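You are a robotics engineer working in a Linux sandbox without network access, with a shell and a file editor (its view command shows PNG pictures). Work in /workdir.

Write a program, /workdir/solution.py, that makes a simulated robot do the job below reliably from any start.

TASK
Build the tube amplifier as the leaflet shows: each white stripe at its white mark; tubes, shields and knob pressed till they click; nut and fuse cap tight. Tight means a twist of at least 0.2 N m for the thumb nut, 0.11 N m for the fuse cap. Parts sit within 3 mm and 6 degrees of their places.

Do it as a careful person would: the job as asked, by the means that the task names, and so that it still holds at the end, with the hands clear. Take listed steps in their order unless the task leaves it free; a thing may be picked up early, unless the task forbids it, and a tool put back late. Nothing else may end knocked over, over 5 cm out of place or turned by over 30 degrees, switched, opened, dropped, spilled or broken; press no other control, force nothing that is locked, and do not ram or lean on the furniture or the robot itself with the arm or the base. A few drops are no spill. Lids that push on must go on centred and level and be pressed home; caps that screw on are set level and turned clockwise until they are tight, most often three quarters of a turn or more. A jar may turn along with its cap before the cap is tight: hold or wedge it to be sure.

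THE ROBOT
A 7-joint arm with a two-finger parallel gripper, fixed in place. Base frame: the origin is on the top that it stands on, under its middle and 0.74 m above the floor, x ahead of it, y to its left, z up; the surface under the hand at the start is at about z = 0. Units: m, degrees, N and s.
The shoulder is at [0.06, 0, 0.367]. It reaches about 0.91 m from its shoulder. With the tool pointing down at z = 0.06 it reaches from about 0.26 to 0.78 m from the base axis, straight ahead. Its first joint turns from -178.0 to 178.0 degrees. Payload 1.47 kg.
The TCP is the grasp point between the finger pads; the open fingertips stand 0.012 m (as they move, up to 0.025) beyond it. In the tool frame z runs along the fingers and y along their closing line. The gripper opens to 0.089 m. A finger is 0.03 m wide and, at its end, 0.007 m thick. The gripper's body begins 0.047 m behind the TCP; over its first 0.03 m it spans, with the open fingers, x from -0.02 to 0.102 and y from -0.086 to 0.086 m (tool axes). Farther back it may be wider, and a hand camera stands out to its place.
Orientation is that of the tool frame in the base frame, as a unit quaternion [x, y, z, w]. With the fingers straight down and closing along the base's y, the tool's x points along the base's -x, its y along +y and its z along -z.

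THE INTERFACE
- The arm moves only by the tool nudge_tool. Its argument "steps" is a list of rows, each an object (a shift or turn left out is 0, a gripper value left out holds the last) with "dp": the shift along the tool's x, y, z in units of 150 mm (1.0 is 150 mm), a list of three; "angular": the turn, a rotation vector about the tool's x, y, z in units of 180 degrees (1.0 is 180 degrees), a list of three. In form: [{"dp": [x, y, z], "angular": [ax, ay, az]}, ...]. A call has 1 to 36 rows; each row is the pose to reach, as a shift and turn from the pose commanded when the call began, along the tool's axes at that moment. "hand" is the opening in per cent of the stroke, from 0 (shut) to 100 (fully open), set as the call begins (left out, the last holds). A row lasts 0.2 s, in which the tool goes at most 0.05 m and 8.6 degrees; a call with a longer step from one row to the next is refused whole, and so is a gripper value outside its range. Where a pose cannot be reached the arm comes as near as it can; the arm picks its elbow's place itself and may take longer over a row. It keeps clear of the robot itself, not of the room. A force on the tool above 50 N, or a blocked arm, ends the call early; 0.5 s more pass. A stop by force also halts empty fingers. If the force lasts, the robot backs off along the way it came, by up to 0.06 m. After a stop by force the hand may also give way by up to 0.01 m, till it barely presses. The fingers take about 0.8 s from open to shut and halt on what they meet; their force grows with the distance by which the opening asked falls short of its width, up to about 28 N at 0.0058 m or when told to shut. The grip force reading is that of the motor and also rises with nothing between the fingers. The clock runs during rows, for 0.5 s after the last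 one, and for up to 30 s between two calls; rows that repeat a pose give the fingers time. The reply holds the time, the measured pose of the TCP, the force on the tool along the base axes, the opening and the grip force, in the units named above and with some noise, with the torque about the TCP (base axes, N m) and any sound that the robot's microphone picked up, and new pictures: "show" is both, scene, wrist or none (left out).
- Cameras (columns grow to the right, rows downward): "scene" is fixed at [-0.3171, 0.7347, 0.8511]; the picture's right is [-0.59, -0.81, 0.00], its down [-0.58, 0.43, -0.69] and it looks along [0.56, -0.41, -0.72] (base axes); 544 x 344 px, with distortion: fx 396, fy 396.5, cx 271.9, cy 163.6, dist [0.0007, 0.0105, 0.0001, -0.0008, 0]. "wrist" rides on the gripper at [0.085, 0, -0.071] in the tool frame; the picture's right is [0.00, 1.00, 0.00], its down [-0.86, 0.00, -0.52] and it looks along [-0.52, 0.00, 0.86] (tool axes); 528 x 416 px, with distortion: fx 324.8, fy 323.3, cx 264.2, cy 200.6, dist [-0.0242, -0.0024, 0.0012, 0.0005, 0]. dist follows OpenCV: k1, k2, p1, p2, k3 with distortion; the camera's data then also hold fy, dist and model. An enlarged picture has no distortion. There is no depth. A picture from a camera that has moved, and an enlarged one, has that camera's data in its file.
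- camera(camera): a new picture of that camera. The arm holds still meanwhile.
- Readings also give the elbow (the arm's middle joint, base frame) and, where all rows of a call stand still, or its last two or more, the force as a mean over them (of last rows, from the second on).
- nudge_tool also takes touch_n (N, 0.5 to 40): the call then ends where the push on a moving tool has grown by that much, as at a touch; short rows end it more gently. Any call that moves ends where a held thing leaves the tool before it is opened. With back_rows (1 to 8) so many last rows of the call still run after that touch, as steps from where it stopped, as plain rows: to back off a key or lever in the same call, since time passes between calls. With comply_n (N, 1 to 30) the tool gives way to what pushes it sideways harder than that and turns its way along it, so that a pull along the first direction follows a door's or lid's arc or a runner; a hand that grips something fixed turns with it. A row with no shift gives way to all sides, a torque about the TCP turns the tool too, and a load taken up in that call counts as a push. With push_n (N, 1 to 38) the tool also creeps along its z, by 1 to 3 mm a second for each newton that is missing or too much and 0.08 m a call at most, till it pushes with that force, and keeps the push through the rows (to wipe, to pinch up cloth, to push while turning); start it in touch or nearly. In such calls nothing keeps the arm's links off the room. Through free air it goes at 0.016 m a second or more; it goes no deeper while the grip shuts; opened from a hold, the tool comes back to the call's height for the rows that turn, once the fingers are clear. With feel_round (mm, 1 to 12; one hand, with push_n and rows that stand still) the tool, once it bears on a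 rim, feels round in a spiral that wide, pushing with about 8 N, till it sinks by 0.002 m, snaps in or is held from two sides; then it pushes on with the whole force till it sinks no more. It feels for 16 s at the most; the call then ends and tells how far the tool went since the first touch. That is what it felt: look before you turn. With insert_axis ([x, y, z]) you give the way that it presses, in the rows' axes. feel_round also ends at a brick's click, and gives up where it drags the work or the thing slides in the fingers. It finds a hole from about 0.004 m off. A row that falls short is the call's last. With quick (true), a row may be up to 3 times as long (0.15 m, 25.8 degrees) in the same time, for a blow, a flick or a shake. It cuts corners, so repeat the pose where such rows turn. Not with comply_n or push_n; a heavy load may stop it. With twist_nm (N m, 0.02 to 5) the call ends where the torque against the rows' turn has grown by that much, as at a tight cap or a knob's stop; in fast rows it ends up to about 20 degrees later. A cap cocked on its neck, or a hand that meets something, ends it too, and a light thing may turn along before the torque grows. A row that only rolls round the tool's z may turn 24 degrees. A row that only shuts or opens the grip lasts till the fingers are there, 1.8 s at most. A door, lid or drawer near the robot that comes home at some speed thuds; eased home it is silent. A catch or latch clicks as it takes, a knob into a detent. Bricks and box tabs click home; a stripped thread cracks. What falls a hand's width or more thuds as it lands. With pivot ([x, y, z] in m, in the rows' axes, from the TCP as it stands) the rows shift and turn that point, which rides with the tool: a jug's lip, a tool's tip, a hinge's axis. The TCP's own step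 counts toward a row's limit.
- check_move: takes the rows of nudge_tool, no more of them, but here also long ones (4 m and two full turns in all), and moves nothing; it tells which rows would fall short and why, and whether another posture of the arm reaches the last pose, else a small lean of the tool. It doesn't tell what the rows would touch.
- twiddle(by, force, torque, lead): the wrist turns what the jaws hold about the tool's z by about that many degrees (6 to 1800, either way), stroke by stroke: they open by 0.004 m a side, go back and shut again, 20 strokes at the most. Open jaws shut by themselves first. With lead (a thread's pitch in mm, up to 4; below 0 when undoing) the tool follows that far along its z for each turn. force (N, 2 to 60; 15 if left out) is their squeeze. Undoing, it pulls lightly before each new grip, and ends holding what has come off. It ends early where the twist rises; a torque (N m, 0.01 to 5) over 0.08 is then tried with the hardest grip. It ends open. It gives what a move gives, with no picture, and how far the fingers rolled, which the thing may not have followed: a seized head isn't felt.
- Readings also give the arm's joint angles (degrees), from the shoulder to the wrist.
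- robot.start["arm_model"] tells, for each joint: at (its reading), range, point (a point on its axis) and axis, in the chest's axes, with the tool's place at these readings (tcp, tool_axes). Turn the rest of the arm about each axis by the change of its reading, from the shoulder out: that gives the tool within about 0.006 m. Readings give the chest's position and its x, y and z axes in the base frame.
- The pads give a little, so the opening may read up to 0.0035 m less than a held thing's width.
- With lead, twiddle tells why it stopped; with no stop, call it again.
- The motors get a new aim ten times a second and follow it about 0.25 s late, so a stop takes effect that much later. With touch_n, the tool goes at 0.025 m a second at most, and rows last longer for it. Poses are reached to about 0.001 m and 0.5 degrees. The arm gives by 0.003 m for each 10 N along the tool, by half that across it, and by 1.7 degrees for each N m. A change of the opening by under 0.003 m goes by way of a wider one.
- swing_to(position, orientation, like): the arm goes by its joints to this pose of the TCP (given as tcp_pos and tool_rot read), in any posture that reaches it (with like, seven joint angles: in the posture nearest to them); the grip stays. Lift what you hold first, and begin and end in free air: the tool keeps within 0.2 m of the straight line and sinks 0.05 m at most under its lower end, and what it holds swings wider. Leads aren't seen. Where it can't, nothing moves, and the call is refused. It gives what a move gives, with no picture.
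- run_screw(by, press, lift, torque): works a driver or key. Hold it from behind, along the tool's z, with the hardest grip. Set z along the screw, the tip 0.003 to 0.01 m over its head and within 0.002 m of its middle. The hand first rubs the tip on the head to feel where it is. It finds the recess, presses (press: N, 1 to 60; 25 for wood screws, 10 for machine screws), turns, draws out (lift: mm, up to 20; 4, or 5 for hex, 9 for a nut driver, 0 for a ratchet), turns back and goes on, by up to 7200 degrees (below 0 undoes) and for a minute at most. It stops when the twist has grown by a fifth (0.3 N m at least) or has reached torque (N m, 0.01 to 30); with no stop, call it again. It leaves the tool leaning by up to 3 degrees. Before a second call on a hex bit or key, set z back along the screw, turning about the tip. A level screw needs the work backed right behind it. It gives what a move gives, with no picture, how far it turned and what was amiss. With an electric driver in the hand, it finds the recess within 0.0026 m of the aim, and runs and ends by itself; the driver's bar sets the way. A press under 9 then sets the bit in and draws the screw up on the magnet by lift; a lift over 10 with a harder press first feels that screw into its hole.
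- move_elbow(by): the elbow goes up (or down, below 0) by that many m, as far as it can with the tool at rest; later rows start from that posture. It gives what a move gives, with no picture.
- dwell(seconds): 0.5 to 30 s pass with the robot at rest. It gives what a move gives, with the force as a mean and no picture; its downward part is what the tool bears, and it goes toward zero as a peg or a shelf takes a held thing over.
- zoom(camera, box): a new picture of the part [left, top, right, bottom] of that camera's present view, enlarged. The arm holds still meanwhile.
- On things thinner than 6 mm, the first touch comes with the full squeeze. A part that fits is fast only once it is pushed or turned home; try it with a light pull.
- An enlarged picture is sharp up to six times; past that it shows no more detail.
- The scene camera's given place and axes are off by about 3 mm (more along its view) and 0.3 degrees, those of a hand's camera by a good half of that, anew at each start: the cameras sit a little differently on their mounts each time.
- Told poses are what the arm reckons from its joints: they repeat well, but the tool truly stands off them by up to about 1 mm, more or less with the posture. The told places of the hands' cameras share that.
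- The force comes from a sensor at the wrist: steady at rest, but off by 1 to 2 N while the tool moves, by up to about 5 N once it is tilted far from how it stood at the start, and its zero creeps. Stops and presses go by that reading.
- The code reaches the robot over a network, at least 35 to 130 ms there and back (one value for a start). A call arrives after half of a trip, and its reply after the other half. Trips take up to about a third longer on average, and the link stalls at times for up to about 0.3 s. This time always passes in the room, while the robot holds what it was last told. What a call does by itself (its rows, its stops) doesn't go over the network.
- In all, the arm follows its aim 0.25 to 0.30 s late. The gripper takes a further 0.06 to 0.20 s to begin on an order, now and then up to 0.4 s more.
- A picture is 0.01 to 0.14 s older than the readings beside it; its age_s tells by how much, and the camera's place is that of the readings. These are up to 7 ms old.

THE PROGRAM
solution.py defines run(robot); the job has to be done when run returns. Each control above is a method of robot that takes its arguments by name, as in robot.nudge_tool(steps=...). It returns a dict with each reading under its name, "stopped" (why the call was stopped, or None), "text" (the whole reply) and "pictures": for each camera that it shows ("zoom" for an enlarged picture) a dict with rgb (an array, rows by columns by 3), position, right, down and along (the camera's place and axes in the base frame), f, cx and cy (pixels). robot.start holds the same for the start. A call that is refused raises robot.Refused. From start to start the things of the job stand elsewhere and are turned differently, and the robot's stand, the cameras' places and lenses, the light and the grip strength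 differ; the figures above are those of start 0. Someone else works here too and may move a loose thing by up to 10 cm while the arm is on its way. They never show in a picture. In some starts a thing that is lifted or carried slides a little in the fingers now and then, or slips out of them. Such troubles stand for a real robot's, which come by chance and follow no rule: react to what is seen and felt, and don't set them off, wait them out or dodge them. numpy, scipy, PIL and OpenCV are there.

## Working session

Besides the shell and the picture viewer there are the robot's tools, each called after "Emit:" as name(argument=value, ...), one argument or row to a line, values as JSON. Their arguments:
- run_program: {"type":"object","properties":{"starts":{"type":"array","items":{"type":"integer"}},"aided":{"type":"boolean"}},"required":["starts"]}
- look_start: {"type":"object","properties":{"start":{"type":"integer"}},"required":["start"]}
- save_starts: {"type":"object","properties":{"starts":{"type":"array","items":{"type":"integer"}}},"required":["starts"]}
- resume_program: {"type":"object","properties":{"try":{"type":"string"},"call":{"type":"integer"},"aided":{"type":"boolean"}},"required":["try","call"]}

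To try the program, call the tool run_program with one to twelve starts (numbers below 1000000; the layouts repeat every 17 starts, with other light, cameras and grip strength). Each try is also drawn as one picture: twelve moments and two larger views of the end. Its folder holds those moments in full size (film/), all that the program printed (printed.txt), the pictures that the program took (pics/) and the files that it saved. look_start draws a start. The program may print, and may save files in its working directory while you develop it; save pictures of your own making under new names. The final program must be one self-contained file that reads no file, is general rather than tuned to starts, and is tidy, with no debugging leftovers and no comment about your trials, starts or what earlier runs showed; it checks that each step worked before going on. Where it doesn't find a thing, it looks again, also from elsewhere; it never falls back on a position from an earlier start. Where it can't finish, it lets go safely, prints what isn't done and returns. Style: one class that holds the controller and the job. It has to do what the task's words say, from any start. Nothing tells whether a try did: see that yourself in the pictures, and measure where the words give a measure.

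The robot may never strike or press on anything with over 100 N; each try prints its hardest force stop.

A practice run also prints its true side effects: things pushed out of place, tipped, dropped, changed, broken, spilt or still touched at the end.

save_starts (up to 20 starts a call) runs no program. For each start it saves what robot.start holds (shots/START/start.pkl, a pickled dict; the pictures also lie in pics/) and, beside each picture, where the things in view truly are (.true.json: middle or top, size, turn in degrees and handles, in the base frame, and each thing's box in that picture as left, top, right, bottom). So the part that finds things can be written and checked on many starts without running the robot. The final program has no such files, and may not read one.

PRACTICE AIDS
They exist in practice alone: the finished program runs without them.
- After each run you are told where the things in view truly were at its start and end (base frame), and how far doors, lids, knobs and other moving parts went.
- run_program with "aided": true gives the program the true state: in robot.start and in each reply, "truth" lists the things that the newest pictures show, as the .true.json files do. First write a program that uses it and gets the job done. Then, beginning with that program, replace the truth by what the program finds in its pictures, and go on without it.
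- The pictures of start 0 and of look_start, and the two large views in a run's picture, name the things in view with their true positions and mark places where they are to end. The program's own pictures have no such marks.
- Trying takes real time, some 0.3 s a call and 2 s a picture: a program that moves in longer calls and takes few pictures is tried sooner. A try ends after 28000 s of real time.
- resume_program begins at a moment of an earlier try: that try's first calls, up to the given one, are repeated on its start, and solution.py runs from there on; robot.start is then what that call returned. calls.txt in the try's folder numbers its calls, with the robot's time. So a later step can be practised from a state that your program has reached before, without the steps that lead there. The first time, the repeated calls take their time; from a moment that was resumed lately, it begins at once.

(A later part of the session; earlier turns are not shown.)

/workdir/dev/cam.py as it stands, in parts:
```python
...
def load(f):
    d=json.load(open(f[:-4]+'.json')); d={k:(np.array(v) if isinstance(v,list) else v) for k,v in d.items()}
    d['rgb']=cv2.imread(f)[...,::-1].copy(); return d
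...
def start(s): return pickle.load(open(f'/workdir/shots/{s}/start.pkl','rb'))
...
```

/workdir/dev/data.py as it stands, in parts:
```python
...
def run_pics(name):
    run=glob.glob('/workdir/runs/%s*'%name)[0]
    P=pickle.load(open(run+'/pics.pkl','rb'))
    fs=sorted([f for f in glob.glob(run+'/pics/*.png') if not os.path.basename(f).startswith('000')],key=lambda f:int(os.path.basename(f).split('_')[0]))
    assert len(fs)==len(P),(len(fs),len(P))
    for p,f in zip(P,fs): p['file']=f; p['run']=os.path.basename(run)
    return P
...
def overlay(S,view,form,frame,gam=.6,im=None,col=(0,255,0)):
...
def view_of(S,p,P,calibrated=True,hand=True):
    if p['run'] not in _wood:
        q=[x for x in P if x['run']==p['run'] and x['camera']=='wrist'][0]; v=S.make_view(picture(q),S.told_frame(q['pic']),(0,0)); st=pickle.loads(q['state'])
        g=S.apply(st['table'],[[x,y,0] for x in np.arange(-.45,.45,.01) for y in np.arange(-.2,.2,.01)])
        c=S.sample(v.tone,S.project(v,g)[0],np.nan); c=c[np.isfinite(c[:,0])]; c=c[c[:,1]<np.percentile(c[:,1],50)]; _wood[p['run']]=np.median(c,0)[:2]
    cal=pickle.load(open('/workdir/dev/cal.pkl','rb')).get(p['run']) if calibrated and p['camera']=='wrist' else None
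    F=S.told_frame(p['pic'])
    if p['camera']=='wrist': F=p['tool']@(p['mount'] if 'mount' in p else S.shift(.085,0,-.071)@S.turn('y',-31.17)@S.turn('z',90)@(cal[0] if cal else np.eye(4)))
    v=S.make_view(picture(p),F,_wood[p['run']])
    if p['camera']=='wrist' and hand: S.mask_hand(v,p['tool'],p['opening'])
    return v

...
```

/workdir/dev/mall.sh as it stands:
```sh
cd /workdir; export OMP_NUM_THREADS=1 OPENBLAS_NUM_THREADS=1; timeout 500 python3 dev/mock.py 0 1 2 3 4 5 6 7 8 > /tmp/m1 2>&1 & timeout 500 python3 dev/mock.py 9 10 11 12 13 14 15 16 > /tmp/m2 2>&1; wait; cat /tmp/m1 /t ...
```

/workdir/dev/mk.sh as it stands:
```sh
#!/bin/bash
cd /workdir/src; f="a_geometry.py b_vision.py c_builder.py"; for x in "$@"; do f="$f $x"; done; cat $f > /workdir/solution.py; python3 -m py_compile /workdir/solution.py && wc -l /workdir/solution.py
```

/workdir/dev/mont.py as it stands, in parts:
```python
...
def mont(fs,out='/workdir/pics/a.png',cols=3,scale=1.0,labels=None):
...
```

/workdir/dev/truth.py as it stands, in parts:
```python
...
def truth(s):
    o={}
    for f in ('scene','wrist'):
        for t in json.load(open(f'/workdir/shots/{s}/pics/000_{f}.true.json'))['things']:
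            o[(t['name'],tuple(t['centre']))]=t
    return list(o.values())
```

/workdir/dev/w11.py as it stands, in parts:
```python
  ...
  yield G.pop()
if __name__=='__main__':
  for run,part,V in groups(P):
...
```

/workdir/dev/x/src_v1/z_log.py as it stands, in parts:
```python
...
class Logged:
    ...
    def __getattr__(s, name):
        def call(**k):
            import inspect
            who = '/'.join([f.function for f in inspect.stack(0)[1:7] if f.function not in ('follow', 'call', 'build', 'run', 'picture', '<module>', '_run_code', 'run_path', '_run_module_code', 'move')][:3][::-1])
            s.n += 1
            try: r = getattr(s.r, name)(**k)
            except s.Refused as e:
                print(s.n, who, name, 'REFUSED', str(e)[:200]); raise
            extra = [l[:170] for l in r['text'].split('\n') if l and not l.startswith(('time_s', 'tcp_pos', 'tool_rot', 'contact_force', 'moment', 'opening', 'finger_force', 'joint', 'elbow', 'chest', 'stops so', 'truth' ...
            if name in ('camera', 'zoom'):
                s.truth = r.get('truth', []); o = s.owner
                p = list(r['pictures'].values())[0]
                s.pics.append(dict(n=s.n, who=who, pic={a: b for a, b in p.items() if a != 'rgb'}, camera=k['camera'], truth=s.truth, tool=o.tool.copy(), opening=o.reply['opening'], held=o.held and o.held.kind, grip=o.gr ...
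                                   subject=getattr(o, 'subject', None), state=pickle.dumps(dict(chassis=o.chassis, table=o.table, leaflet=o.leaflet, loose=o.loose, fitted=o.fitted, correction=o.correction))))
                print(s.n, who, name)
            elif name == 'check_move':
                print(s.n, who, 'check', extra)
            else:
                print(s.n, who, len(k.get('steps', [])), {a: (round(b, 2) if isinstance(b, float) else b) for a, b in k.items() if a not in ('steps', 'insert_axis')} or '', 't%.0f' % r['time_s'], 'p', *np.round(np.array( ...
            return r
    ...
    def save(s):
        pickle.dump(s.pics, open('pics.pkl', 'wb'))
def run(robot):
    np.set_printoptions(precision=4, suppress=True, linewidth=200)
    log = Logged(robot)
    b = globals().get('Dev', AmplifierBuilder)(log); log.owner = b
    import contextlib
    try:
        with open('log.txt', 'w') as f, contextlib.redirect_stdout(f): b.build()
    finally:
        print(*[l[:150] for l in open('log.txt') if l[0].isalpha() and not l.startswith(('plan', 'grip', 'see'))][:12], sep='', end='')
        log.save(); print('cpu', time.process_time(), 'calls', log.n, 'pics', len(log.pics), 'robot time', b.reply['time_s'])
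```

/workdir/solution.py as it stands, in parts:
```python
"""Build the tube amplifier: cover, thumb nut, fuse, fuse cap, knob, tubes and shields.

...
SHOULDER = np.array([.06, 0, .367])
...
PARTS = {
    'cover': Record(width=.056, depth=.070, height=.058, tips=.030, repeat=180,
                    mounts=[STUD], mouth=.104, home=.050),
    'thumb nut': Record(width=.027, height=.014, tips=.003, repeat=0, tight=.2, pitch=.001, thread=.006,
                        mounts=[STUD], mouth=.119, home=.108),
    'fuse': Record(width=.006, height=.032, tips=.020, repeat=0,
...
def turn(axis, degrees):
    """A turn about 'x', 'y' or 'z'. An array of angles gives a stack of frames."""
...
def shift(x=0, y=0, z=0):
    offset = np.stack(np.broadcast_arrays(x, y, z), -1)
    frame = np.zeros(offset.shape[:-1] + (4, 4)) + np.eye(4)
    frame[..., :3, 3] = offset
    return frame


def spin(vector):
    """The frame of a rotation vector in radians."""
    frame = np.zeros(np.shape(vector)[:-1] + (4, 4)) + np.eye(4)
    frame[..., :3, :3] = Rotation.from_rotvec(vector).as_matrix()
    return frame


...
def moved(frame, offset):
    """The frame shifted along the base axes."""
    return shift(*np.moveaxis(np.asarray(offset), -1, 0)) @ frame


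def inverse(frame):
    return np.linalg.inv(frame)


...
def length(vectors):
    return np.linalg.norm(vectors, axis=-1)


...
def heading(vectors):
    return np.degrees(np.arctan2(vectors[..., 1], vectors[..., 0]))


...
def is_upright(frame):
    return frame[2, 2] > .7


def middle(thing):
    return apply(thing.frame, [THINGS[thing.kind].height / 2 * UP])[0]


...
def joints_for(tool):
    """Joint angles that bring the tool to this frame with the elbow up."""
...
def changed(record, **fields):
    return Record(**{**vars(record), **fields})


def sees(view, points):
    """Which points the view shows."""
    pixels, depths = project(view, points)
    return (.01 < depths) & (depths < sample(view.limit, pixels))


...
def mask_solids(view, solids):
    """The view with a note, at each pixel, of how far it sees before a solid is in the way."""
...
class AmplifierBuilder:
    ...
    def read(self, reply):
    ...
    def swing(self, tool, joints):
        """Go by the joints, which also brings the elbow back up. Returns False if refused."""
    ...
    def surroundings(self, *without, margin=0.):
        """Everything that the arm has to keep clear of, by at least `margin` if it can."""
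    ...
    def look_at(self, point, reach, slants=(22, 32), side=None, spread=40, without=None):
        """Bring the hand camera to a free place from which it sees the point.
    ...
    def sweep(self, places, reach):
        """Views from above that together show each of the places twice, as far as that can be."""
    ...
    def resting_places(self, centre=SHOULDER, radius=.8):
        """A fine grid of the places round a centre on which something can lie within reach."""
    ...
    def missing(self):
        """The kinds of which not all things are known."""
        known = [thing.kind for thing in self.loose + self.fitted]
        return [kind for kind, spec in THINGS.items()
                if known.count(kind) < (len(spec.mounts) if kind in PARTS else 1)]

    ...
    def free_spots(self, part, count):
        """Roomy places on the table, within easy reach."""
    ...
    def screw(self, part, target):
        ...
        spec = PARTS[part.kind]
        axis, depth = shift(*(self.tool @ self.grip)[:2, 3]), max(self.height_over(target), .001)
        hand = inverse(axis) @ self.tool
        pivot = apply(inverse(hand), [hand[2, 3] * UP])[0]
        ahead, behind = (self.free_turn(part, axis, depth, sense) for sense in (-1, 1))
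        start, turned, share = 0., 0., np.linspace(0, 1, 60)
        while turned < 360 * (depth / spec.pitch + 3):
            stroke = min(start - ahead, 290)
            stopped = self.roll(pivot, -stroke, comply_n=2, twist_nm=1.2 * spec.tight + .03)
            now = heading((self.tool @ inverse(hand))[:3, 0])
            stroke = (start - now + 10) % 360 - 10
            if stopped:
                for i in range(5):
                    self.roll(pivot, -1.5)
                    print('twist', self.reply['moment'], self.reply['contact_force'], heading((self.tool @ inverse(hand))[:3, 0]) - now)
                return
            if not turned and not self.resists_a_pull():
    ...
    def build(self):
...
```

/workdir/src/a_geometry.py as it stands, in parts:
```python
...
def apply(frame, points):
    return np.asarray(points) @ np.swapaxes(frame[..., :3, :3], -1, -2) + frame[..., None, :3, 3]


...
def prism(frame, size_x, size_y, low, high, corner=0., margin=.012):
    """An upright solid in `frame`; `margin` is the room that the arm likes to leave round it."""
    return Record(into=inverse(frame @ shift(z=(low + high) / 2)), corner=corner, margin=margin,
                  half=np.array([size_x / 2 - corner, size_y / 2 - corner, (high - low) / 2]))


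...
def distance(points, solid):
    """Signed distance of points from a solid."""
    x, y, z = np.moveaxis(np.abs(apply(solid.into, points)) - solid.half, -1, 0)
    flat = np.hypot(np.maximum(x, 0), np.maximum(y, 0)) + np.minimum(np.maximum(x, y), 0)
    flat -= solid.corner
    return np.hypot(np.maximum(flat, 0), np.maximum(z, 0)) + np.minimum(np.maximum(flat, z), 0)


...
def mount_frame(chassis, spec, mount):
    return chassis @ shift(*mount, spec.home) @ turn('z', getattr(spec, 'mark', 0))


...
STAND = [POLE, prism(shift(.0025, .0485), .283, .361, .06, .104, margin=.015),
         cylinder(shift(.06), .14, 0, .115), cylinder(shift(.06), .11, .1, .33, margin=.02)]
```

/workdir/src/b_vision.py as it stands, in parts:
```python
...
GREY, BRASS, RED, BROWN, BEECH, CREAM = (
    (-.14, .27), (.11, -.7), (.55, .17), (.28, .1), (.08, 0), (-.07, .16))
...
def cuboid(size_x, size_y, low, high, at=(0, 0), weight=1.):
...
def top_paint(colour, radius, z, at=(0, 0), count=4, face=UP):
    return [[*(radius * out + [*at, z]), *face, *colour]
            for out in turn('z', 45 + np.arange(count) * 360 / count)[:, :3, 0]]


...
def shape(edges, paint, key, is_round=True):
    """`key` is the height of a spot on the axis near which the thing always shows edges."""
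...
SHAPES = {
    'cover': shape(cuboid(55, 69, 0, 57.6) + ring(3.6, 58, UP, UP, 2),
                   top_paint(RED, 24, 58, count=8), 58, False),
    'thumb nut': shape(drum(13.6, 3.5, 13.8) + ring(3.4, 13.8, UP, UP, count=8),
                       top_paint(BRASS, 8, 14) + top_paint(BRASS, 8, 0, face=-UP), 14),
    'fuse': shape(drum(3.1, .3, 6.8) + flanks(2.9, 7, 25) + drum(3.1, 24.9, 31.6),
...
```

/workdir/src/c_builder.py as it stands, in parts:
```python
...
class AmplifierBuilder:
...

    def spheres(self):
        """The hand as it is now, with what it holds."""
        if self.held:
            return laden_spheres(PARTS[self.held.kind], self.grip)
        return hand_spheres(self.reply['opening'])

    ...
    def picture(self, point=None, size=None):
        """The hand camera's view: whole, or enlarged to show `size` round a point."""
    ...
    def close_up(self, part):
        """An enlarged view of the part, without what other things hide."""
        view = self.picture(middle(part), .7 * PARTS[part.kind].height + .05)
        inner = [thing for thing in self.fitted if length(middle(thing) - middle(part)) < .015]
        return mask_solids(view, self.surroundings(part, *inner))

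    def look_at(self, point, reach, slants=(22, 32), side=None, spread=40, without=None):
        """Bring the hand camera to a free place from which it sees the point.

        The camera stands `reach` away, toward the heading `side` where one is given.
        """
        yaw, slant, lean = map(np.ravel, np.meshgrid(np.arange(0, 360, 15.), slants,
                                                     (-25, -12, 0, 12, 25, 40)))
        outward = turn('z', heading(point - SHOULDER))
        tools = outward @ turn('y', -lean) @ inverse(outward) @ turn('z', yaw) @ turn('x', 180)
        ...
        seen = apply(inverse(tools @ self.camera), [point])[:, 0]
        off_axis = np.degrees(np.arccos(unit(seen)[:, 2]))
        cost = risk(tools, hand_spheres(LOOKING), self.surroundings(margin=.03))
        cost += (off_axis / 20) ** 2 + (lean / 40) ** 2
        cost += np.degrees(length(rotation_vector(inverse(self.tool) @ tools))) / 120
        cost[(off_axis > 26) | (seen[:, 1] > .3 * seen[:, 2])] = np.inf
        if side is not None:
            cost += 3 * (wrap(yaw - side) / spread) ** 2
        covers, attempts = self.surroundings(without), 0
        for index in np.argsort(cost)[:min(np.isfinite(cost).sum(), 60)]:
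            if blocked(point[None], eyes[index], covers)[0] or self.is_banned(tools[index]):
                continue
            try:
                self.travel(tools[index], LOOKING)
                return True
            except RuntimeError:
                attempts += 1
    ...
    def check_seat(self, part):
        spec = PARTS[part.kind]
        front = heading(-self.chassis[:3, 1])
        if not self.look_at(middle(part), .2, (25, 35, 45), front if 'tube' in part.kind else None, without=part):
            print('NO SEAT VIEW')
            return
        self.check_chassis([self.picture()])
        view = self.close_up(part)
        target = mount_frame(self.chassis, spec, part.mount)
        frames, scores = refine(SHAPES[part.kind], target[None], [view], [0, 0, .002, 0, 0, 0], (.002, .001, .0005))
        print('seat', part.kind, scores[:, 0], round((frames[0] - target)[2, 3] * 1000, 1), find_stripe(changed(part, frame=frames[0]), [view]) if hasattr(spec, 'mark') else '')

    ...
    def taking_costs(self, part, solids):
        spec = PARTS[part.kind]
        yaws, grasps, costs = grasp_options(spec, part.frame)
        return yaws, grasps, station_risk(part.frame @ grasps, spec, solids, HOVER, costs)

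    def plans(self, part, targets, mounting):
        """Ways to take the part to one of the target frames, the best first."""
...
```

```bash
cd /workdir && cat > src/y_aided.py <<'E'

KIND={'transformer cover':'cover','thumb nut':'thumb nut','fuse block':'block','fuse':'fuse','fuse cap':'fuse cap','amplifier knob':'knob','tall vacuum tube':'tall tube','short vacuum tube':'short tube','tube shield':'shield','tube holder':'holder'}
E
cat > src/y_dev.py <<'E'
class Dev(AmplifierBuilder):
    def locate(s,kind):
        s.subject=kind; part=super().locate(kind); print('=====',kind,part.frame[:3,3],'upright' if part.frame[2,2]>.7 else 'lying'); return part
    def choose(s,part,targets,mounting=False,limit=np.inf):
        p=super().choose(part,targets,mounting,limit)
        print('plan', '' if mounting else 'stand' if is_upright(targets[0]) else 'lay', '' if mounting else part.kind, '%.1f/%.0f'%(p.cost,np.degrees(np.arccos(np.clip(-p.grasp[2,2],-1,1)))) if p else None); return p
E
python3 - <<'E'
p='src/z_log.py'; s=open(p).read()
s=s.replace("subject=getattr(o, 'subject', None), state","subject=getattr(o, 'subject', None), mount=o.camera, state").replace("correction=o.correction","camera=o.camera, wood=o.wood")
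s=s.replace("'picture', '<module>'","'picture', 'close_up', 'fit', 'fetch', '<module>'")
s=s.replace("extra = [l[:170]","extra = [l[:60 if name != 'check_move' and l.startswith('stopped') else 170]")
s=s.replace("""print(*[l[:150] for l in open('log.txt') if l[0].isalpha() and not l.startswith(('plan', 'grip', 'see'))][:12], sep='', end='')""","""print(*[l[:150] for l in open('log.txt') if l.startswith(('All', 'Not', 'search', 'NO ', 'chassis:') + tuple(k + ':' for k in PARTS))][:12], sep='', end='')""")
s=s.replace("""log.save(); print('cpu', time.process_time(),""","""import resource; log.save(); print('cpu', round(time.process_time()), 'MB', resource.getrusage(0).ru_maxrss // 1000,""")
open(p,'w').write(s)
E
cat > dev/mock.py <<'E'
import sys,io,contextlib,time,copy,glob,re; sys.path[:0]=['/workdir','/workdir/dev']
import solution as S
from solution import *
from cam import start
from data import *
class Mock:
    class Refused(Exception): pass
    def __init__(s,k):
        s.start=start(k); s.T=shift(*s.start['tcp_pos']); s.T[:3,:3]=Rotation.from_quat(s.start['tool_rot']).as_matrix(); s.o=.089; s.t=0; s.b=None; s.turns=0
    def rep(s,stopped=None,text=''):
        return dict(tcp_pos=s.T[:3,3].tolist(),tool_rot=Rotation.from_matrix(s.T[:3,:3]).as_quat().tolist(),opening=s.o,stopped=stopped,text=text,time_s=s.t,pictures={**s.start['pictures'],'zoom':s.start['pictures']['wrist']},contact_force=[0,0,0],moment=[0,0,.5],**{'joint angles':[0]*7})
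    def nudge_tool(s,steps,hand=None,**k):
        assert 0<len(steps)<=36
        if hand is not None: s.o=hand*.00089 if hand else s.b.w
        T0=s.T; prev=np.eye(4); Pv=shift(*k.get('pivot',(0,0,0)))
        for r in steps:
            D=Pv@shift(*(np.array(r.get('dp',[0,0,0]))*.15))@spin(np.array(r.get('angular',[0,0,0]))*np.pi)@inverse(Pv)
            e=inverse(prev)@D; assert length(e[:3,3])<.05; prev=D; s.T=T0@D; s.t+=.2
        s.t+=.6
        if 'push_n' in k: return s.rep(text='heard: snap')
        if 'twist_nm' in k:
            s.turns+=len(steps)*8
            if s.turns>500: s.turns=0; return s.rep('twist')
        return s.rep()
    def swing_to(s,position,orientation,like):
        s.T=shift(*position); s.T[:3,:3]=Rotation.from_quat(orientation).as_matrix(); s.t+=3
        return s.rep()
    def check_move(s,steps): return s.rep(text='ok')
    def camera(s,**k): return s.rep()
    zoom=camera
def layout(k):
    run=os.path.basename(glob.glob('/workdir/runs/0[12][90]_start%d'%(68+k))[0]); return pickle.loads(pickle.load(open('/workdir/runs/'+run+'/pics.pkl','rb'))[-1]['state'])
class M(Dev):
    def survey(s):
        st=layout(s.k%17); s.chassis,s.table,s.leaflet,s.loose=st['chassis'],st['table'],st['leaflet'],st['loose']; s.rnd=np.random.default_rng(s.k)
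        home=turn('z',heading(s.chassis[:3,3]-SHOULDER)); home=moved(home@shift(.32,0,.42)@turn('x',180),SHOULDER*[1,1,0]); s.swing(home,joints_for(home))
        for k in s.missing(): s.loose.append(Record(kind=k,frame=shift(*s.free_spots(None,1)[0])))
        for t in s.loose: t.scores=[1,0]
        if os.environ.get('SWEEP'):
            pl=s.resting_places(); v=s.sweep(pl[pl[:,2]==0],.36); n=sum(sees(mask_solids(x,s.surroundings(*s.loose)),[middle(t) for t in s.loose]).astype(int) for x in v); print('sweep',len(v),'%.0fs'%s.robot.t,n); raise KeyError
    def grasp(s,tool,width,overlap): s.w=width; super().grasp(tool,width,overlap)
    def inspect(s,part):
        if not s.look_at(middle(part),.2,(22,32),without=part): print('NOLOOK')
        return True
    def put_down(s,t):
        p=s.held; lying=not is_upright(p.frame); super().put_down(t)
        if lying: p.frame=p.frame@turn('z',s.rnd.uniform(0,360))
    def check_place(s,p): return True
    def check_grip(s): pass
    def check_chassis(s,v): return 0
    def check_seat(s,p):
        if not s.look_at(middle(p),.2,(25,35,45),heading(-s.chassis[:3,1]) if 'tube' in p.kind else None,without=p): print('NOSEAT')
    def resists_a_pull(s): return True
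    def search(s,c): print('SEARCH')
S.settle=lambda t,v: changed(t,scores=[0,0])
if __name__=='__main__':
  for k in map(int,sys.argv[1:]):
    r=Mock(k%17); b=M(r); b.k=k; r.b=b; t=time.time(); f=io.StringIO()
    try:
        with contextlib.redirect_stdout(f): b.build()
    except KeyError: pass
    L=[l for l in f.getvalue().split('\n') if not l.startswith(('[','height','stroke','stock','rack','twist','tight'))]
    txt=' '.join((l.split('[')[0] if l[:3]=='===' else l).replace('===== ','| ') for l in L)
    txt=txt.replace('thumb ','').replace(' tube','').replace('fuse cap','cap'); txt=re.sub(r'drag cost (\d+\.\d)\d*',r'drag \1',txt); txt=re.sub(r'slide costs \[.*?\]','',txt)
    print(k,'%.0fs cpu, %.0f robot'%(time.time()-t,r.t),txt[:600],flush=True)
E
dev/mk.sh y_aided.py y_dev.py; SWEEP=1 bash dev/mall.sh; bash dev/mall.sh
```

```text
1735 /workdir/solution.py
0 17s cpu, 72 robot sweep 14 72s [4 3 7 4 3 2 2 1 5 4 5 5 5] 
1 18s cpu, 73 robot sweep 14 73s [6 3 3 2 4 3 3 5 6 3 3 3 4] 
2 8s cpu, 73 robot sweep 14 73s [2 5 3 5 3 3 5 2 4 2 9 3 3] 
3 5s cpu, 77 robot sweep 14 77s [3 3 3 4 3 4 3 4 3 5 4 2 2] 
4 47s cpu, 70 robot sweep 14 70s [3 4 4 3 2 3 4 3 2 4 4 3 3] 
5 10s cpu, 77 robot sweep 14 77s [4 4 5 5 3 3 3 4 7 5 4 2 2] 
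6 6s cpu, 77 robot sweep 14 77s [2 3 6 3 4 2 4 3 4 5 3 5 3] 
7 3s cpu, 67 robot sweep 14 67s [7 3 4 4 2 5 4 4 6 7 7 7 4] 
8 17s cpu, 84 robot sweep 14 84s [4 3 4 3 4 5 3 3 5 3 3 2 5] 
9 8s cpu, 78 robot sweep 14 78s [4 3 4 5 4 7 2 4 4 5 5 3 5] 
10 3s cpu, 74 robot sweep 14 74s [4 4 4 6 3 4 2 4 3 3 5 2 2] 
11 10s cpu, 68 robot sweep 14 68s [8 3 4 5 2 4 3 6 5 3 7 7 5] 
12 9s cpu, 82 robot sweep 14 82s [5 3 2 4 5 4 2 3 2 4 3 3 3] 
13 15s cpu, 69 robot sweep 14 69s [3 2 2 3 3 2 3 4 2 6 2 2 2] 
14 14s cpu, 84 robot sweep 14 84s [4 4 5 5 3 4 3 4 2 5 1 5 2] 
15 4s cpu, 75 robot sweep 14 75s [6 4 4 3 3 2 3 4 4 3 5 2 6] 
16 15s cpu, 69 robot sweep 14 69s [4 4 5 3 2 4 4 5 5 2 4 4 5] 
0 13s cpu, 413 robot | cover 2.5/8 NOSEAT | nut 8.7/16 NOSEAT | fuse 2.3/16 | cap 5.8/16 NOSEAT | knob 9.4/25 | tall 0.1/0 | tall stand tall 1.0/55 | tall 0.0/0 | short 0.9/8 | short 0.0/0 | shield 1.4/8 NOSEAT | shield 2.1/16 NOSEAT All done. 
1 13s cpu, 424 robot | cover 0.6/8 NOSEAT | nut 5.9/8 NOSEAT | fuse 2.7/25 | cap 4.2/16 NOSEAT | knob 4.4/16 | tall stand tall 0.6/45 | tall 0.0/0 | tall stand tall 0.6/45 | tall 0.0/0 | short 0.5/8 | short 0.0/0 | shield 1.0/8 NOSEAT | shield 1.0/8 NOSEAT All done. 
2 15s cpu, 467 robot drag 1.1 | cover 0.3/8 NOSEAT | nut 4.8/8 NOSEAT | fuse 1.9/16 | cap 5.2/16 NOSEAT | knob 2.0/16 | tall stand tall 2.0/65 | tall 0.3/8 | tall stand tall 1.1/65 | tall 0.3/8 | short 2.2/16 | short 3.5/16 | shield 3.1/16 NOSEAT | shield 2.5/16 NOSEAT All done. 
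3 12s cpu, 432 robot drag 1.3 | cover 0.3/8 NOSEAT | nut 4.9/8 NOSEAT | fuse 2.2/16 | cap 5.8/16 NOSEAT | knob 2.8/16 | tall 0.3/8 | tall stand tall 1.0/55 | tall 0.0/0 | short 2.1/16 | short 0.6/8 | shield 2.3/16 NOSEAT | shield 1.2/8 NOSEAT All done. 
4 12s cpu, 408 robot drag 2.5 | cover 0.4/8 NOSEAT | nut 6.0/16 NOSEAT | fuse 2.5/16 | cap 6.4/16 NOSEAT | knob 3.0/16 | tall 0.3/8 | tall 0.0/0 | short 2.1/16 | short 0.6/8 | shield 2.4/16 NOSEAT | shield 1.2/8 NOSEAT All done. 
5 15s cpu, 485 robot | cover 0.1/0 NOSEAT | nut 8.1/25 NOSEAT | fuse 4.6/25 | cap 3.1/16 NOSEAT | knob 1.4/8 | tall stand tall None lay tall None stand shield 0.1/0 | tall stand tall None lay tall 2.3/105 | tall stand tall 1.0/45 | tall 0.0/0 | tall stand tall 2.4/78 | tall 0.0/0 | short 0.4/8 | short 0.2/0 | shield 1.1/8 NOSEAT | shield 0.6/0 NOSEAT All done. 
6 13s cpu, 408 robot | cover 0.9/8 NOSEAT | nut 6.0/8 NOSEAT | fuse 2.6/25 | cap 6.2/25 NOSEAT | knob 6.7/25 | tall 0.2/0 | tall stand tall 2.2/65 | tall 0.0/0 | short 1.9/16 | short 0.3/8 | shield 1.8/8 NOSEAT | shield 0.6/0 NOSEAT All done. 
7 13s cpu, 435 robot drag 1.1 | cover 0.3/8 NOSEAT | nut 4.9/8 NOSEAT | fuse 2.2/16 | cap 6.0/16 NOSEAT | knob 5.0/25 | tall 0.3/8 | tall stand tall 2.2/65 | tall 0.0/0 | short 2.3/16 | short 1.1/16 | shield 2.6/16 NOSEAT | shield 1.8/8 NOSEAT All done. 
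8 14s cpu, 459 robot | cover 1.0/8 NOSEAT | nut 6.3/16 NOSEAT | fuse 2.8/25 | cap 7.4/25 NOSEAT | knob 9.4/25 | tall stand tall 1.1/65 | tall 0.3/8 | tall stand tall 1.7/55 | tall 0.0/0 | short 2.3/16 | short stand short 0.8/45 | short 0.4/8 | shield 2.5/16 NOSEAT | shield 1.0/8 NOSEAT All done. 
9 16s cpu, 512 robot stand nut 0.0/0 drag 0.9 | cover 0.3/8 NOSEAT | nut 4.8/8 NOSEAT | fuse 2.1/16 | cap 5.4/16 NOSEAT | knob None stand knob 1.0/16 | knob 2.3/16 | tall 0.3/8 | tall stand tall None lay tall 2.3/105 | tall stand tall 1.0/45 | tall 0.3/0 | short 2.1/16 | short 1.3/16 | shield 3.0/16 NOSEAT | shield 2.3/16 NOSEAT All done. 
10 13s cpu, 434 robot | cover 0.2/0 NOSEAT | nut 4.7/0 NOSEAT | fuse 1.6/16 | cap 4.4/16 NOSEAT | knob 2.1/8 | tall 0.3/8 | tall stand tall 3.8/90 | tall 0.1/0 | short 1.6/16 | short stand short 2.1/65 | short 1.1/16 | shield 2.5/16 NOSEAT | shield 2.1/16 NOSEAT All done. 
11 15s cpu, 410 robot | cover 1.2/8 NOSEAT | nut 6.3/8 NOSEAT | fuse 1.8/16 | cap 5.3/16 NOSEAT | knob 11.7/25 | tall 0.0/0 | tall stand tall 1.4/45 | tall 0.0/0 | short 0.7/8 | short 0.0/0 | shield 1.1/8 NOSEAT | shield 0.3/0 NOSEAT All done. 
12 9s cpu, 113 robot | cover None stand cover None None cover: there is no way to take it SEARCH | cover None stand cover None None cover: there is no way to take it SEARCH | cover None stand cover None None cover: there is no way to take it SEARCH | cover None stand cover None None cover: there is no way to take it SEARCH | cover None stand cover None None cover: there is no way to take it SEARCH | cover None stand cover None None cover: there is no way to take it Not done: cover, nut, fuse, ca
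13 15s cpu, 521 robot stand cap 0.0/0 drag 1.2 | cover 0.3/8 NOSEAT | nut 4.8/8 NOSEAT | fuse 2.0/16 | cap 5.3/16 NOSEAT | knob 2.5/16 | tall stand tall 2.1/78 | tall 0.3/8 | tall stand tall 9.3/90 | tall 0.0/0 | short 2.1/16 | short stand short 1.6/78 | short 0.8/8 | shield 2.4/16 NOSEAT | shield 1.5/8 NOSEAT All done. 
14 8s cpu, 181 robot | cover 0.0/0 NOSEAT | nut 5.8/16 NOSEAT | fuse None None fuse: there is no way to take it SEARCH | fuse None None fuse: there is no way to take it SEARCH | fuse None None fuse: there is no way to take it SEARCH | fuse None None fuse: there is no way to take it SEARCH | fuse None None fuse: there is no way to take it SEARCH | fuse None None fuse: there is no way to take it Not done: fuse, cap, knob, tall, tall, short, short, shield, shield 
15 15s cpu, 462 robot | cover 0.0/0 NOSEAT | nut 4.5/0 NOSEAT | fuse 0.3/8 | cap 1.5/8 NOSEAT | knob 0.2/0 | tall stand tall 1.2/65 | tall 0.4/8 | tall stand tall None lay tall 2.8/90 | tall stand tall 1.0/45 | tall 0.3/8 | short 1.0/16 | short 2.6/16 | shield 1.9/8 NOSEAT | shield 2.9/16 NOSEAT All done. 
16 20s cpu, 495 robot | cover 2.1/8 NOSEAT | nut 4.7/0 NOSEAT | fuse 2.9/25 | cap 6.9/16 NOSEAT | knob None stand knob 2.9/25 | knob 3.4/8 | tall stand tall None lay tall None stand shield 0.0/0 | tall stand tall 1.1/55 | tall 0.0/0 | tall stand tall 1.0/55 | tall 0.0/0 | short 0.0/0 | short 0.0/0 | shield 0.3/0 NOSEAT | shield 0.3/0 NOSEAT All done. 
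```

```bash
cd /workdir && python3 - <<'E'
p='src/c_builder.py'; s=open(p).read()
s=s.replace('''        view = self.picture(middle(part), .7 * PARTS[part.kind].height + .05)
        inner = [thing for thing in self.fitted if length(middle(thing) - middle(part)) < .015]
        return mask_solids(view, self.surroundings(part, *inner))
''','''        view = self.picture(middle(part), .7 * PARTS[part.kind].height + .05)
        return mask_solids(view, self.covers(middle(part)))
''')
s=s.replace('''    def spheres(self):''','''    def covers(self, point):
        """The solids that can hide a thing whose middle is at this point."""
        return [solid for solid in self.surroundings() if distance(point[None], solid)[0] > 0]

    def spheres(self):''')
s=s.replace("side=None, spread=40, without=None):","side=None, spread=40):").replace("covers, attempts = self.surroundings(without), 0","covers, attempts = self.covers(point), 0")
s=s.replace('''side,
                            without=part):''','side):').replace(", without=part):","):")
open(p,'w').write(s)
E
sed -i 's/,without=part//; s/,without=p//' dev/mock.py; dev/mk.sh y_aided.py y_dev.py
cat > dev/w23.py <<'E'
import sys; sys.path[:0]=['/workdir','/workdir/dev']
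from mock import *
np.set_printoptions(precision=1,suppress=True,linewidth=250)
for k,kind in ((12,'cover'),(14,'fuse')):
    r=Mock(k); b=M(r); b.k=k; r.b=b; b.survey(); part=[t for t in b.loose if t.kind==kind][0]; inv=inverse(b.table)
    print(k,kind,'base',middle(part)*1000,'table',apply(inv,[middle(part)])[0]*1000,'yaw',heading((inv@part.frame)[:3,0]),'shoulder',apply(inv,[SHOULDER])[0]*1000)
    print([(t.kind,apply(inv,[middle(t)])[0]*1000) for t in b.loose if length(middle(t)-middle(part))<.15])
    y,g,c=b.taking_costs(part,b.surroundings(part)); print(c.T[:,:36])
    for i,pl in zip(range(3),b.plans(part,[mount_frame(b.chassis,PARTS[kind],PARTS[kind].mounts[0])],True)): print(pl.cost)
E
python3 dev/w23.py; python3 - <<'E'
import sys; sys.path[:0]=['/workdir/dev']
import mont,glob
mont.mont([sorted(glob.glob('/workdir/runs/020_start%d/pics/*_scene.png'%k))[1] for k in (80,82)],cols=2,scale=1.3)
E
```

```text
1737 /workdir/solution.py
12 cover base [ 334. -385.   29.] table [244.6 285.5  29. ] yaw 175.0 shoulder [ 166.1 -180.5  367. ]
[('cover', array([244.6, 285.5,  29. ]))]
[[inf inf]
 [inf inf]
 [inf inf]
 [inf inf]
 [inf inf]
 [inf inf]
 [inf inf]
 [inf inf]
 [inf inf]]
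14 fuse base [  73. -133.   16.] table [ 200.  -119.2   16. ] yaw -14.000000000000007 shoulder [ 117.  -223.9  367. ]
[('thumb nut', array([204.1, -28.6,   7. ])), ('fuse', array([ 200. , -119.2,   16. ])), ('block', array([ 200. , -119.2,    7. ]))]
[[inf inf inf inf inf inf inf inf inf inf inf inf inf inf inf inf inf inf inf inf inf inf inf inf inf inf inf inf inf inf inf inf inf inf inf inf]
 [inf inf inf inf inf inf inf inf inf inf inf inf inf inf inf inf inf inf inf inf inf inf inf inf inf inf inf inf inf inf inf inf inf inf inf inf]
 [inf inf inf inf inf inf inf inf inf inf inf inf inf inf inf inf inf inf inf inf inf inf inf inf inf inf inf inf inf inf inf inf inf inf inf inf]
 [inf inf inf inf inf inf inf inf inf inf inf inf inf inf inf inf inf inf inf inf inf inf inf inf inf inf inf inf inf inf inf inf inf inf inf inf]
 [inf inf inf inf inf inf inf inf inf inf inf inf inf inf inf inf inf inf inf inf inf inf inf inf inf inf inf inf inf inf inf inf inf inf inf inf]
 [inf inf inf inf inf inf inf inf inf inf inf inf inf inf inf inf inf inf inf inf inf inf inf inf inf inf inf inf inf inf inf inf inf inf inf inf]
 [inf inf inf inf inf inf inf inf inf inf inf inf inf inf inf inf inf inf inf inf inf inf inf inf inf inf inf inf inf inf inf inf inf inf inf inf]
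 [inf inf inf inf inf inf inf inf inf inf inf inf inf inf inf inf inf inf inf inf inf inf inf inf inf inf inf inf inf inf inf inf inf inf inf inf]
 [inf inf inf inf inf inf inf inf inf inf inf inf inf inf inf inf inf inf inf inf inf inf inf inf inf inf inf inf inf inf inf inf inf inf inf inf]]
```

View /workdir/pics/a.png

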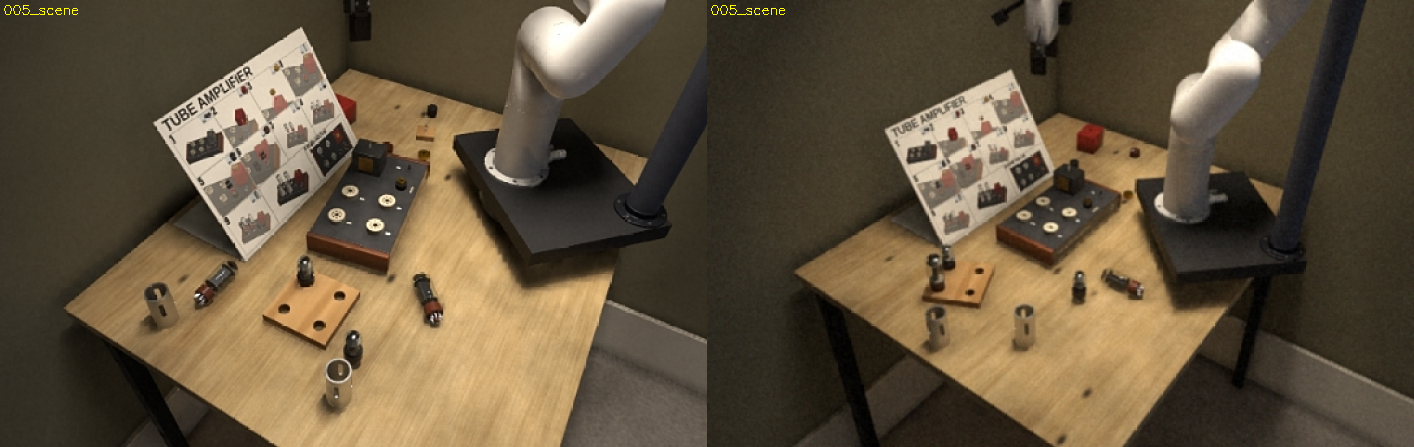

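```bash
cd /workdir && python3 - <<'E'
import sys; sys.path[:0]=['/workdir','/workdir/dev']
from data import *; from truth import truth
import mont
for r in ('020_start82',):
    P=run_pics(r)
    for i,p in enumerate(P):
        t=[(t['name'],t['centre']) for t in p['truth'] if 'fuse' in t['name'] and 'cap' not in t['name']]
        if t: print(i,p['who'],p['file'][-16:],t)
print([(t['name'],t['centre']) for t in truth(14)])
fs=[p['file'] for p in P if any(t['name']=='fuse block' for t in p['truth'])]
mont.mont(fs[:4],cols=2)
E
grep -il "fuse block" runs/014_start31/*.txt; grep "=====" runs/014_start31/log.txt
```

```text
0 survey cs/004_wrist.png [('fuse', [0.073, -0.133, 0.016])]
1 survey cs/005_scene.png [('fuse', [0.073, -0.133, 0.016])]
2 calibrate ics/010_zoom.png [('fuse', [0.073, -0.133, 0.016]), ('fuse block', [0.073, -0.133, 0.007])]
5 calibrate cs/015_wrist.png [('fuse block', [0.073, -0.133, 0.007])]
6 calibrate ics/019_zoom.png [('fuse block', [0.073, -0.133, 0.007])]
13 sweep cs/037_wrist.png [('fuse block', [0.073, -0.133, 0.007])]
14 sweep cs/042_wrist.png [('fuse', [0.073, -0.133, 0.016]), ('fuse block', [0.073, -0.133, 0.007])]
15 sweep cs/044_wrist.png [('fuse', [0.073, -0.133, 0.016]), ('fuse block', [0.073, -0.133, 0.007])]
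16 inspect ics/048_zoom.png [('fuse', [0.073, -0.133, 0.016]), ('fuse block', [0.073, -0.133, 0.007])]
17 inspect ics/053_zoom.png [('fuse', [0.073, -0.133, 0.016]), ('fuse block', [0.073, -0.133, 0.007])]
18 inspect ics/057_zoom.png [('fuse', [0.073, -0.133, 0.016]), ('fuse block', [0.073, -0.133, 0.007])]
19 inspect ics/060_zoom.png [('fuse', [0.073, -0.133, 0.016]), ('fuse block', [0.073, -0.133, 0.007])]
20 inspect ics/062_zoom.png [('fuse', [0.073, -0.133, 0.016]), ('fuse block', [0.073, -0.133, 0.007])]
21 inspect ics/064_zoom.png [('fuse', [0.073, -0.133, 0.016]), ('fuse block', [0.073, -0.133, 0.007])]
22 inspect ics/069_zoom.png [('fuse', [0.073, -0.133, 0.016])]
23 inspect ics/074_zoom.png [('fuse', [0.073, -0.133, 0.016])]
24 inspect ics/079_zoom.png [('fuse', [0.073, -0.133, 0.016])]
25 inspect ics/081_zoom.png [('fuse', [0.073, -0.133, 0.016])]
26 inspect ics/085_zoom.png [('fuse', [0.073, -0.133, 0.016])]
27 inspect ics/088_zoom.png [('fuse', [0.073, -0.133, 0.016])]
28 inspect ics/091_zoom.png [('fuse', [0.073, -0.133, 0.016])]
29 inspect ics/094_zoom.png [('fuse', [0.073, -0.133, 0.016]), ('fuse block', [0.073, -0.133, 0.007])]
30 inspect ics/099_zoom.png [('fuse', [0.073, -0.133, 0.016]), ('fuse block', [0.073, -0.133, 0.007])]
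31 inspect ics/104_zoom.png [('fuse', [0.073, -0.133, 0.016]), ('fuse block', [0.073, -0.133, 0.007])]
32 inspect ics/106_zoom.png [('fuse', [0.073, -0.133, 0.016])]
33 inspect ics/109_zoom.png [('fuse', [0.073, -0.133, 0.016]), ('fuse block', [0.073, -0.133, 0.007])]
34 inspect ics/114_zoom.png [('fuse', [0.073, -0.133, 0.016]), ('fuse block', [0.073, -0.133, 0.007])]
[('amplifier chassis', [0.324, -0.105, 0.06]), ('transformer cover', [0.185, -0.47, 0.029]), ('tall vacuum tube', [0.616, 0.103, 0.056]), ('tall vacuum tube', [0.225, 0.139, 0.017]), ('short vacuum tube', [0.593, 0.037, 0.042]), ('short vacuum tube', [0.323, 0.157, 0.037]), ('tube shield', [0.611, 0.239, 0.039]), ('tube shield', [0.445, 0.257, 0.039]), ('thumb nut', [0.133, -0.201, 0.007]), ('fuse cap', [0.249, -0.361, 0.013]), ('amplifier knob', [0.064, -0.41, 0.009]), ('tube holder', [0.571, 0.081, 0.009]), ('leaflet', [0.52, -0.261, 0.133])]
===== cover [ 0.185 -0.47   0.   ] upright
===== thumb nut [ 0.133 -0.201  0.   ] upright
===== fuse [ 0.073 -0.133  0.   ] upright
===== fuse cap [ 0.249 -0.361  0.   ] upright
===== knob [ 0.064 -0.41   0.   ] upright
===== tall tube [0.616 0.103 0.005] upright
===== tall tube [0.1887 0.1741 0.017 ] lying
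===== short tube [0.593 0.037 0.005] upright
===== short tube [0.323 0.157 0.   ] upright
===== shield [0.611 0.239 0.   ] upright
===== shield [0.445 0.257 0.   ] upright
```

View /workdir/pics/a.png

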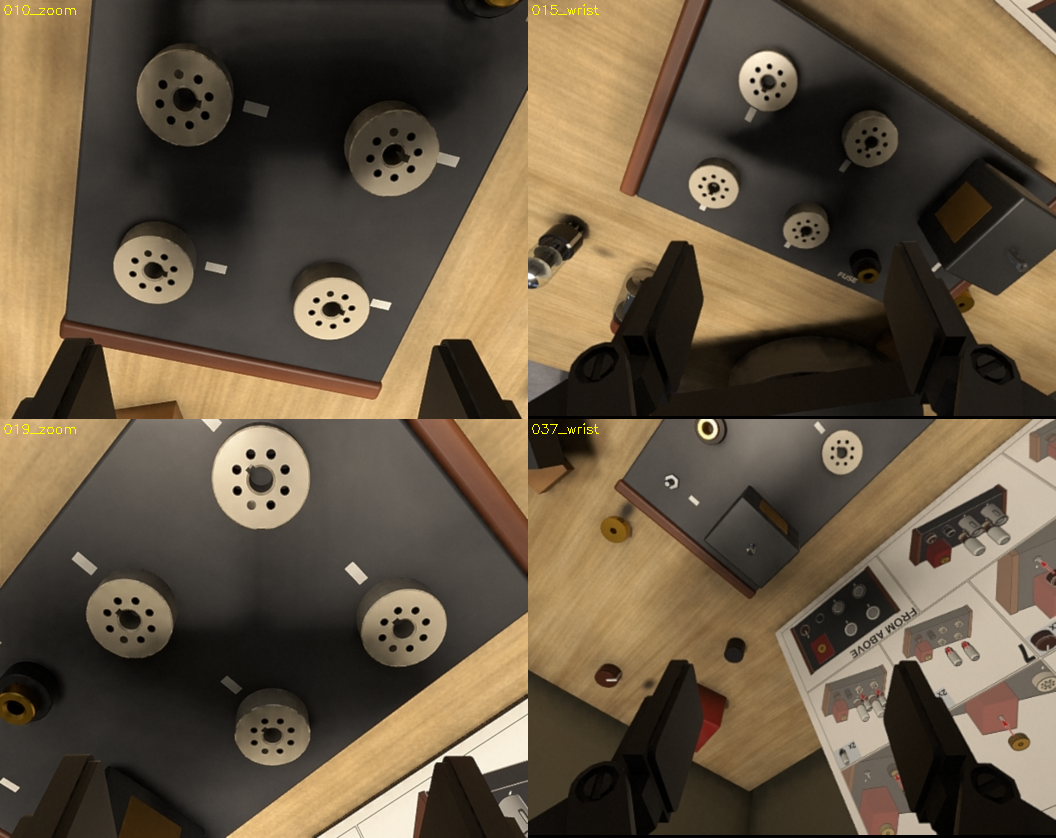

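```bash
cd /workdir && grep -A12 "===== fuse \[" runs/014_start31/log.txt | cut -c1-170; python3 - <<'E'
import sys; sys.path[:0]=['/workdir','/workdir/dev']
from mock import *
import mont
np.set_printoptions(precision=0,suppress=True,linewidth=250)
for k in range(17):
    r=Mock(k); b=M(r); b.k=k; r.b=b; b.survey(); o=[]
    for t in b.loose:
        m=middle(t); d=distance(np.array([[*m[:2],.08]]),STAND[1])[0]; dl=distance(m[None],prism(b.leaflet,.42,.19,0,.3))[0]
        if d<.07: o.append('%s plate %.0f %s'%(t.kind,d*1000,m[:2]*1000))
        if dl<.06: o.append('%s leaf %.0f'%(t.kind,dl*1000))
    print(k,o)
P=run_pics('020_start82'); Q=[p for p in P if p['subject']=='fuse']
ims=[]
for p in Q[:2]+[P[14],P[15]]:
    v=view_of(S,p,P); im=overlay(S,v,shape(cuboid(283,361,60,104,(2.5,48.5)),top_paint(GREY,1,1),0,False),np.eye(4)); ims.append(overlay(S,v,SHAPES['block'],shift(.073,-.133)@turn('z',14),im=im))
mont.mont(ims,cols=2)
E
```

```text
===== fuse [ 0.073 -0.133  0.   ] upright
NO LOOK
131 choose/choose/fingers 1 {'hand': 20.22} t212 p 295.3 -191.8 206.7 F 0.4 -1.0 -0.5 Mz -0.03 o18.0 q -19 -9 -16 146 -11 58 -18 
plan   None
132 choose/choose/fingers 1 {'hand': 20.22} t213 p 295.3 -191.8 206.7 F 0.6 -0.6 -0.3 Mz -0.02 o18.0 q -19 -9 -16 146 -11 58 -18 
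plan stand fuse None
fuse: there is no way to take it
133  3  t214 p 296.1 -192.1 286.2 F 0.7 -0.8 -0.3 Mz -0.03 o18.0 q -19 -18 -15 140 -11 73 -18 
===== fuse cap [ 0.249 -0.361  0.   ] upright
134 inspect/look_at/reachable check ['every row is in reach']
135 locate/inspect/look_at 9  t217 p 263.8 -357.5 102.8 F -0.1 0.1 -0.3 Mz 0.01 o18.0 q -28 18 -29 140 21 25 -91 
136 fit/locate/inspect zoom
137 choose/choose/fingers 1 {'hand': 42.7} t218 p 264.0 -356.5 103.0 F 0.0 0.0 -0.4 Mz 0.0 o38.1 q -28 18 -29 141 21 25 -91 
0 ['cover leaf 50']
1 ['short tube leaf 52', 'shield leaf 58', 'block plate 30 [ 172. -142.]', 'fuse plate 30 [ 172. -142.]']
2 ['cover leaf 57', 'short tube leaf 56']
3 ['fuse cap leaf 44']
4 []
5 ['fuse plate 27 [  71. -159.]', 'block plate 27 [  71. -159.]']
6 ['short tube leaf 52', 'fuse plate 39 [ 109. -171.]', 'block plate 39 [ 109. -171.]']
7 ['fuse cap leaf 35']
8 ['short tube leaf 54']
9 ['knob plate 61 [ -65. -193.]']
10 ['thumb nut leaf 57', 'knob leaf 58']
11 []
12 ['thumb nut plate 68 [ 176. -192.]']
13 ['tall tube leaf 19', 'shield leaf 46']
14 ['thumb nut plate 69 [ 133. -201.]', 'fuse plate 1 [  73. -133.]', 'fuse cap leaf 58', 'block plate 1 [  73. -133.]']
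15 ['tall tube plate 49 [ 92. 278.]', 'fuse cap leaf 56', 'holder plate 20 [-16. 249.]']
16 ['shield leaf 57', 'knob plate 55 [ 199. -100.]']
```

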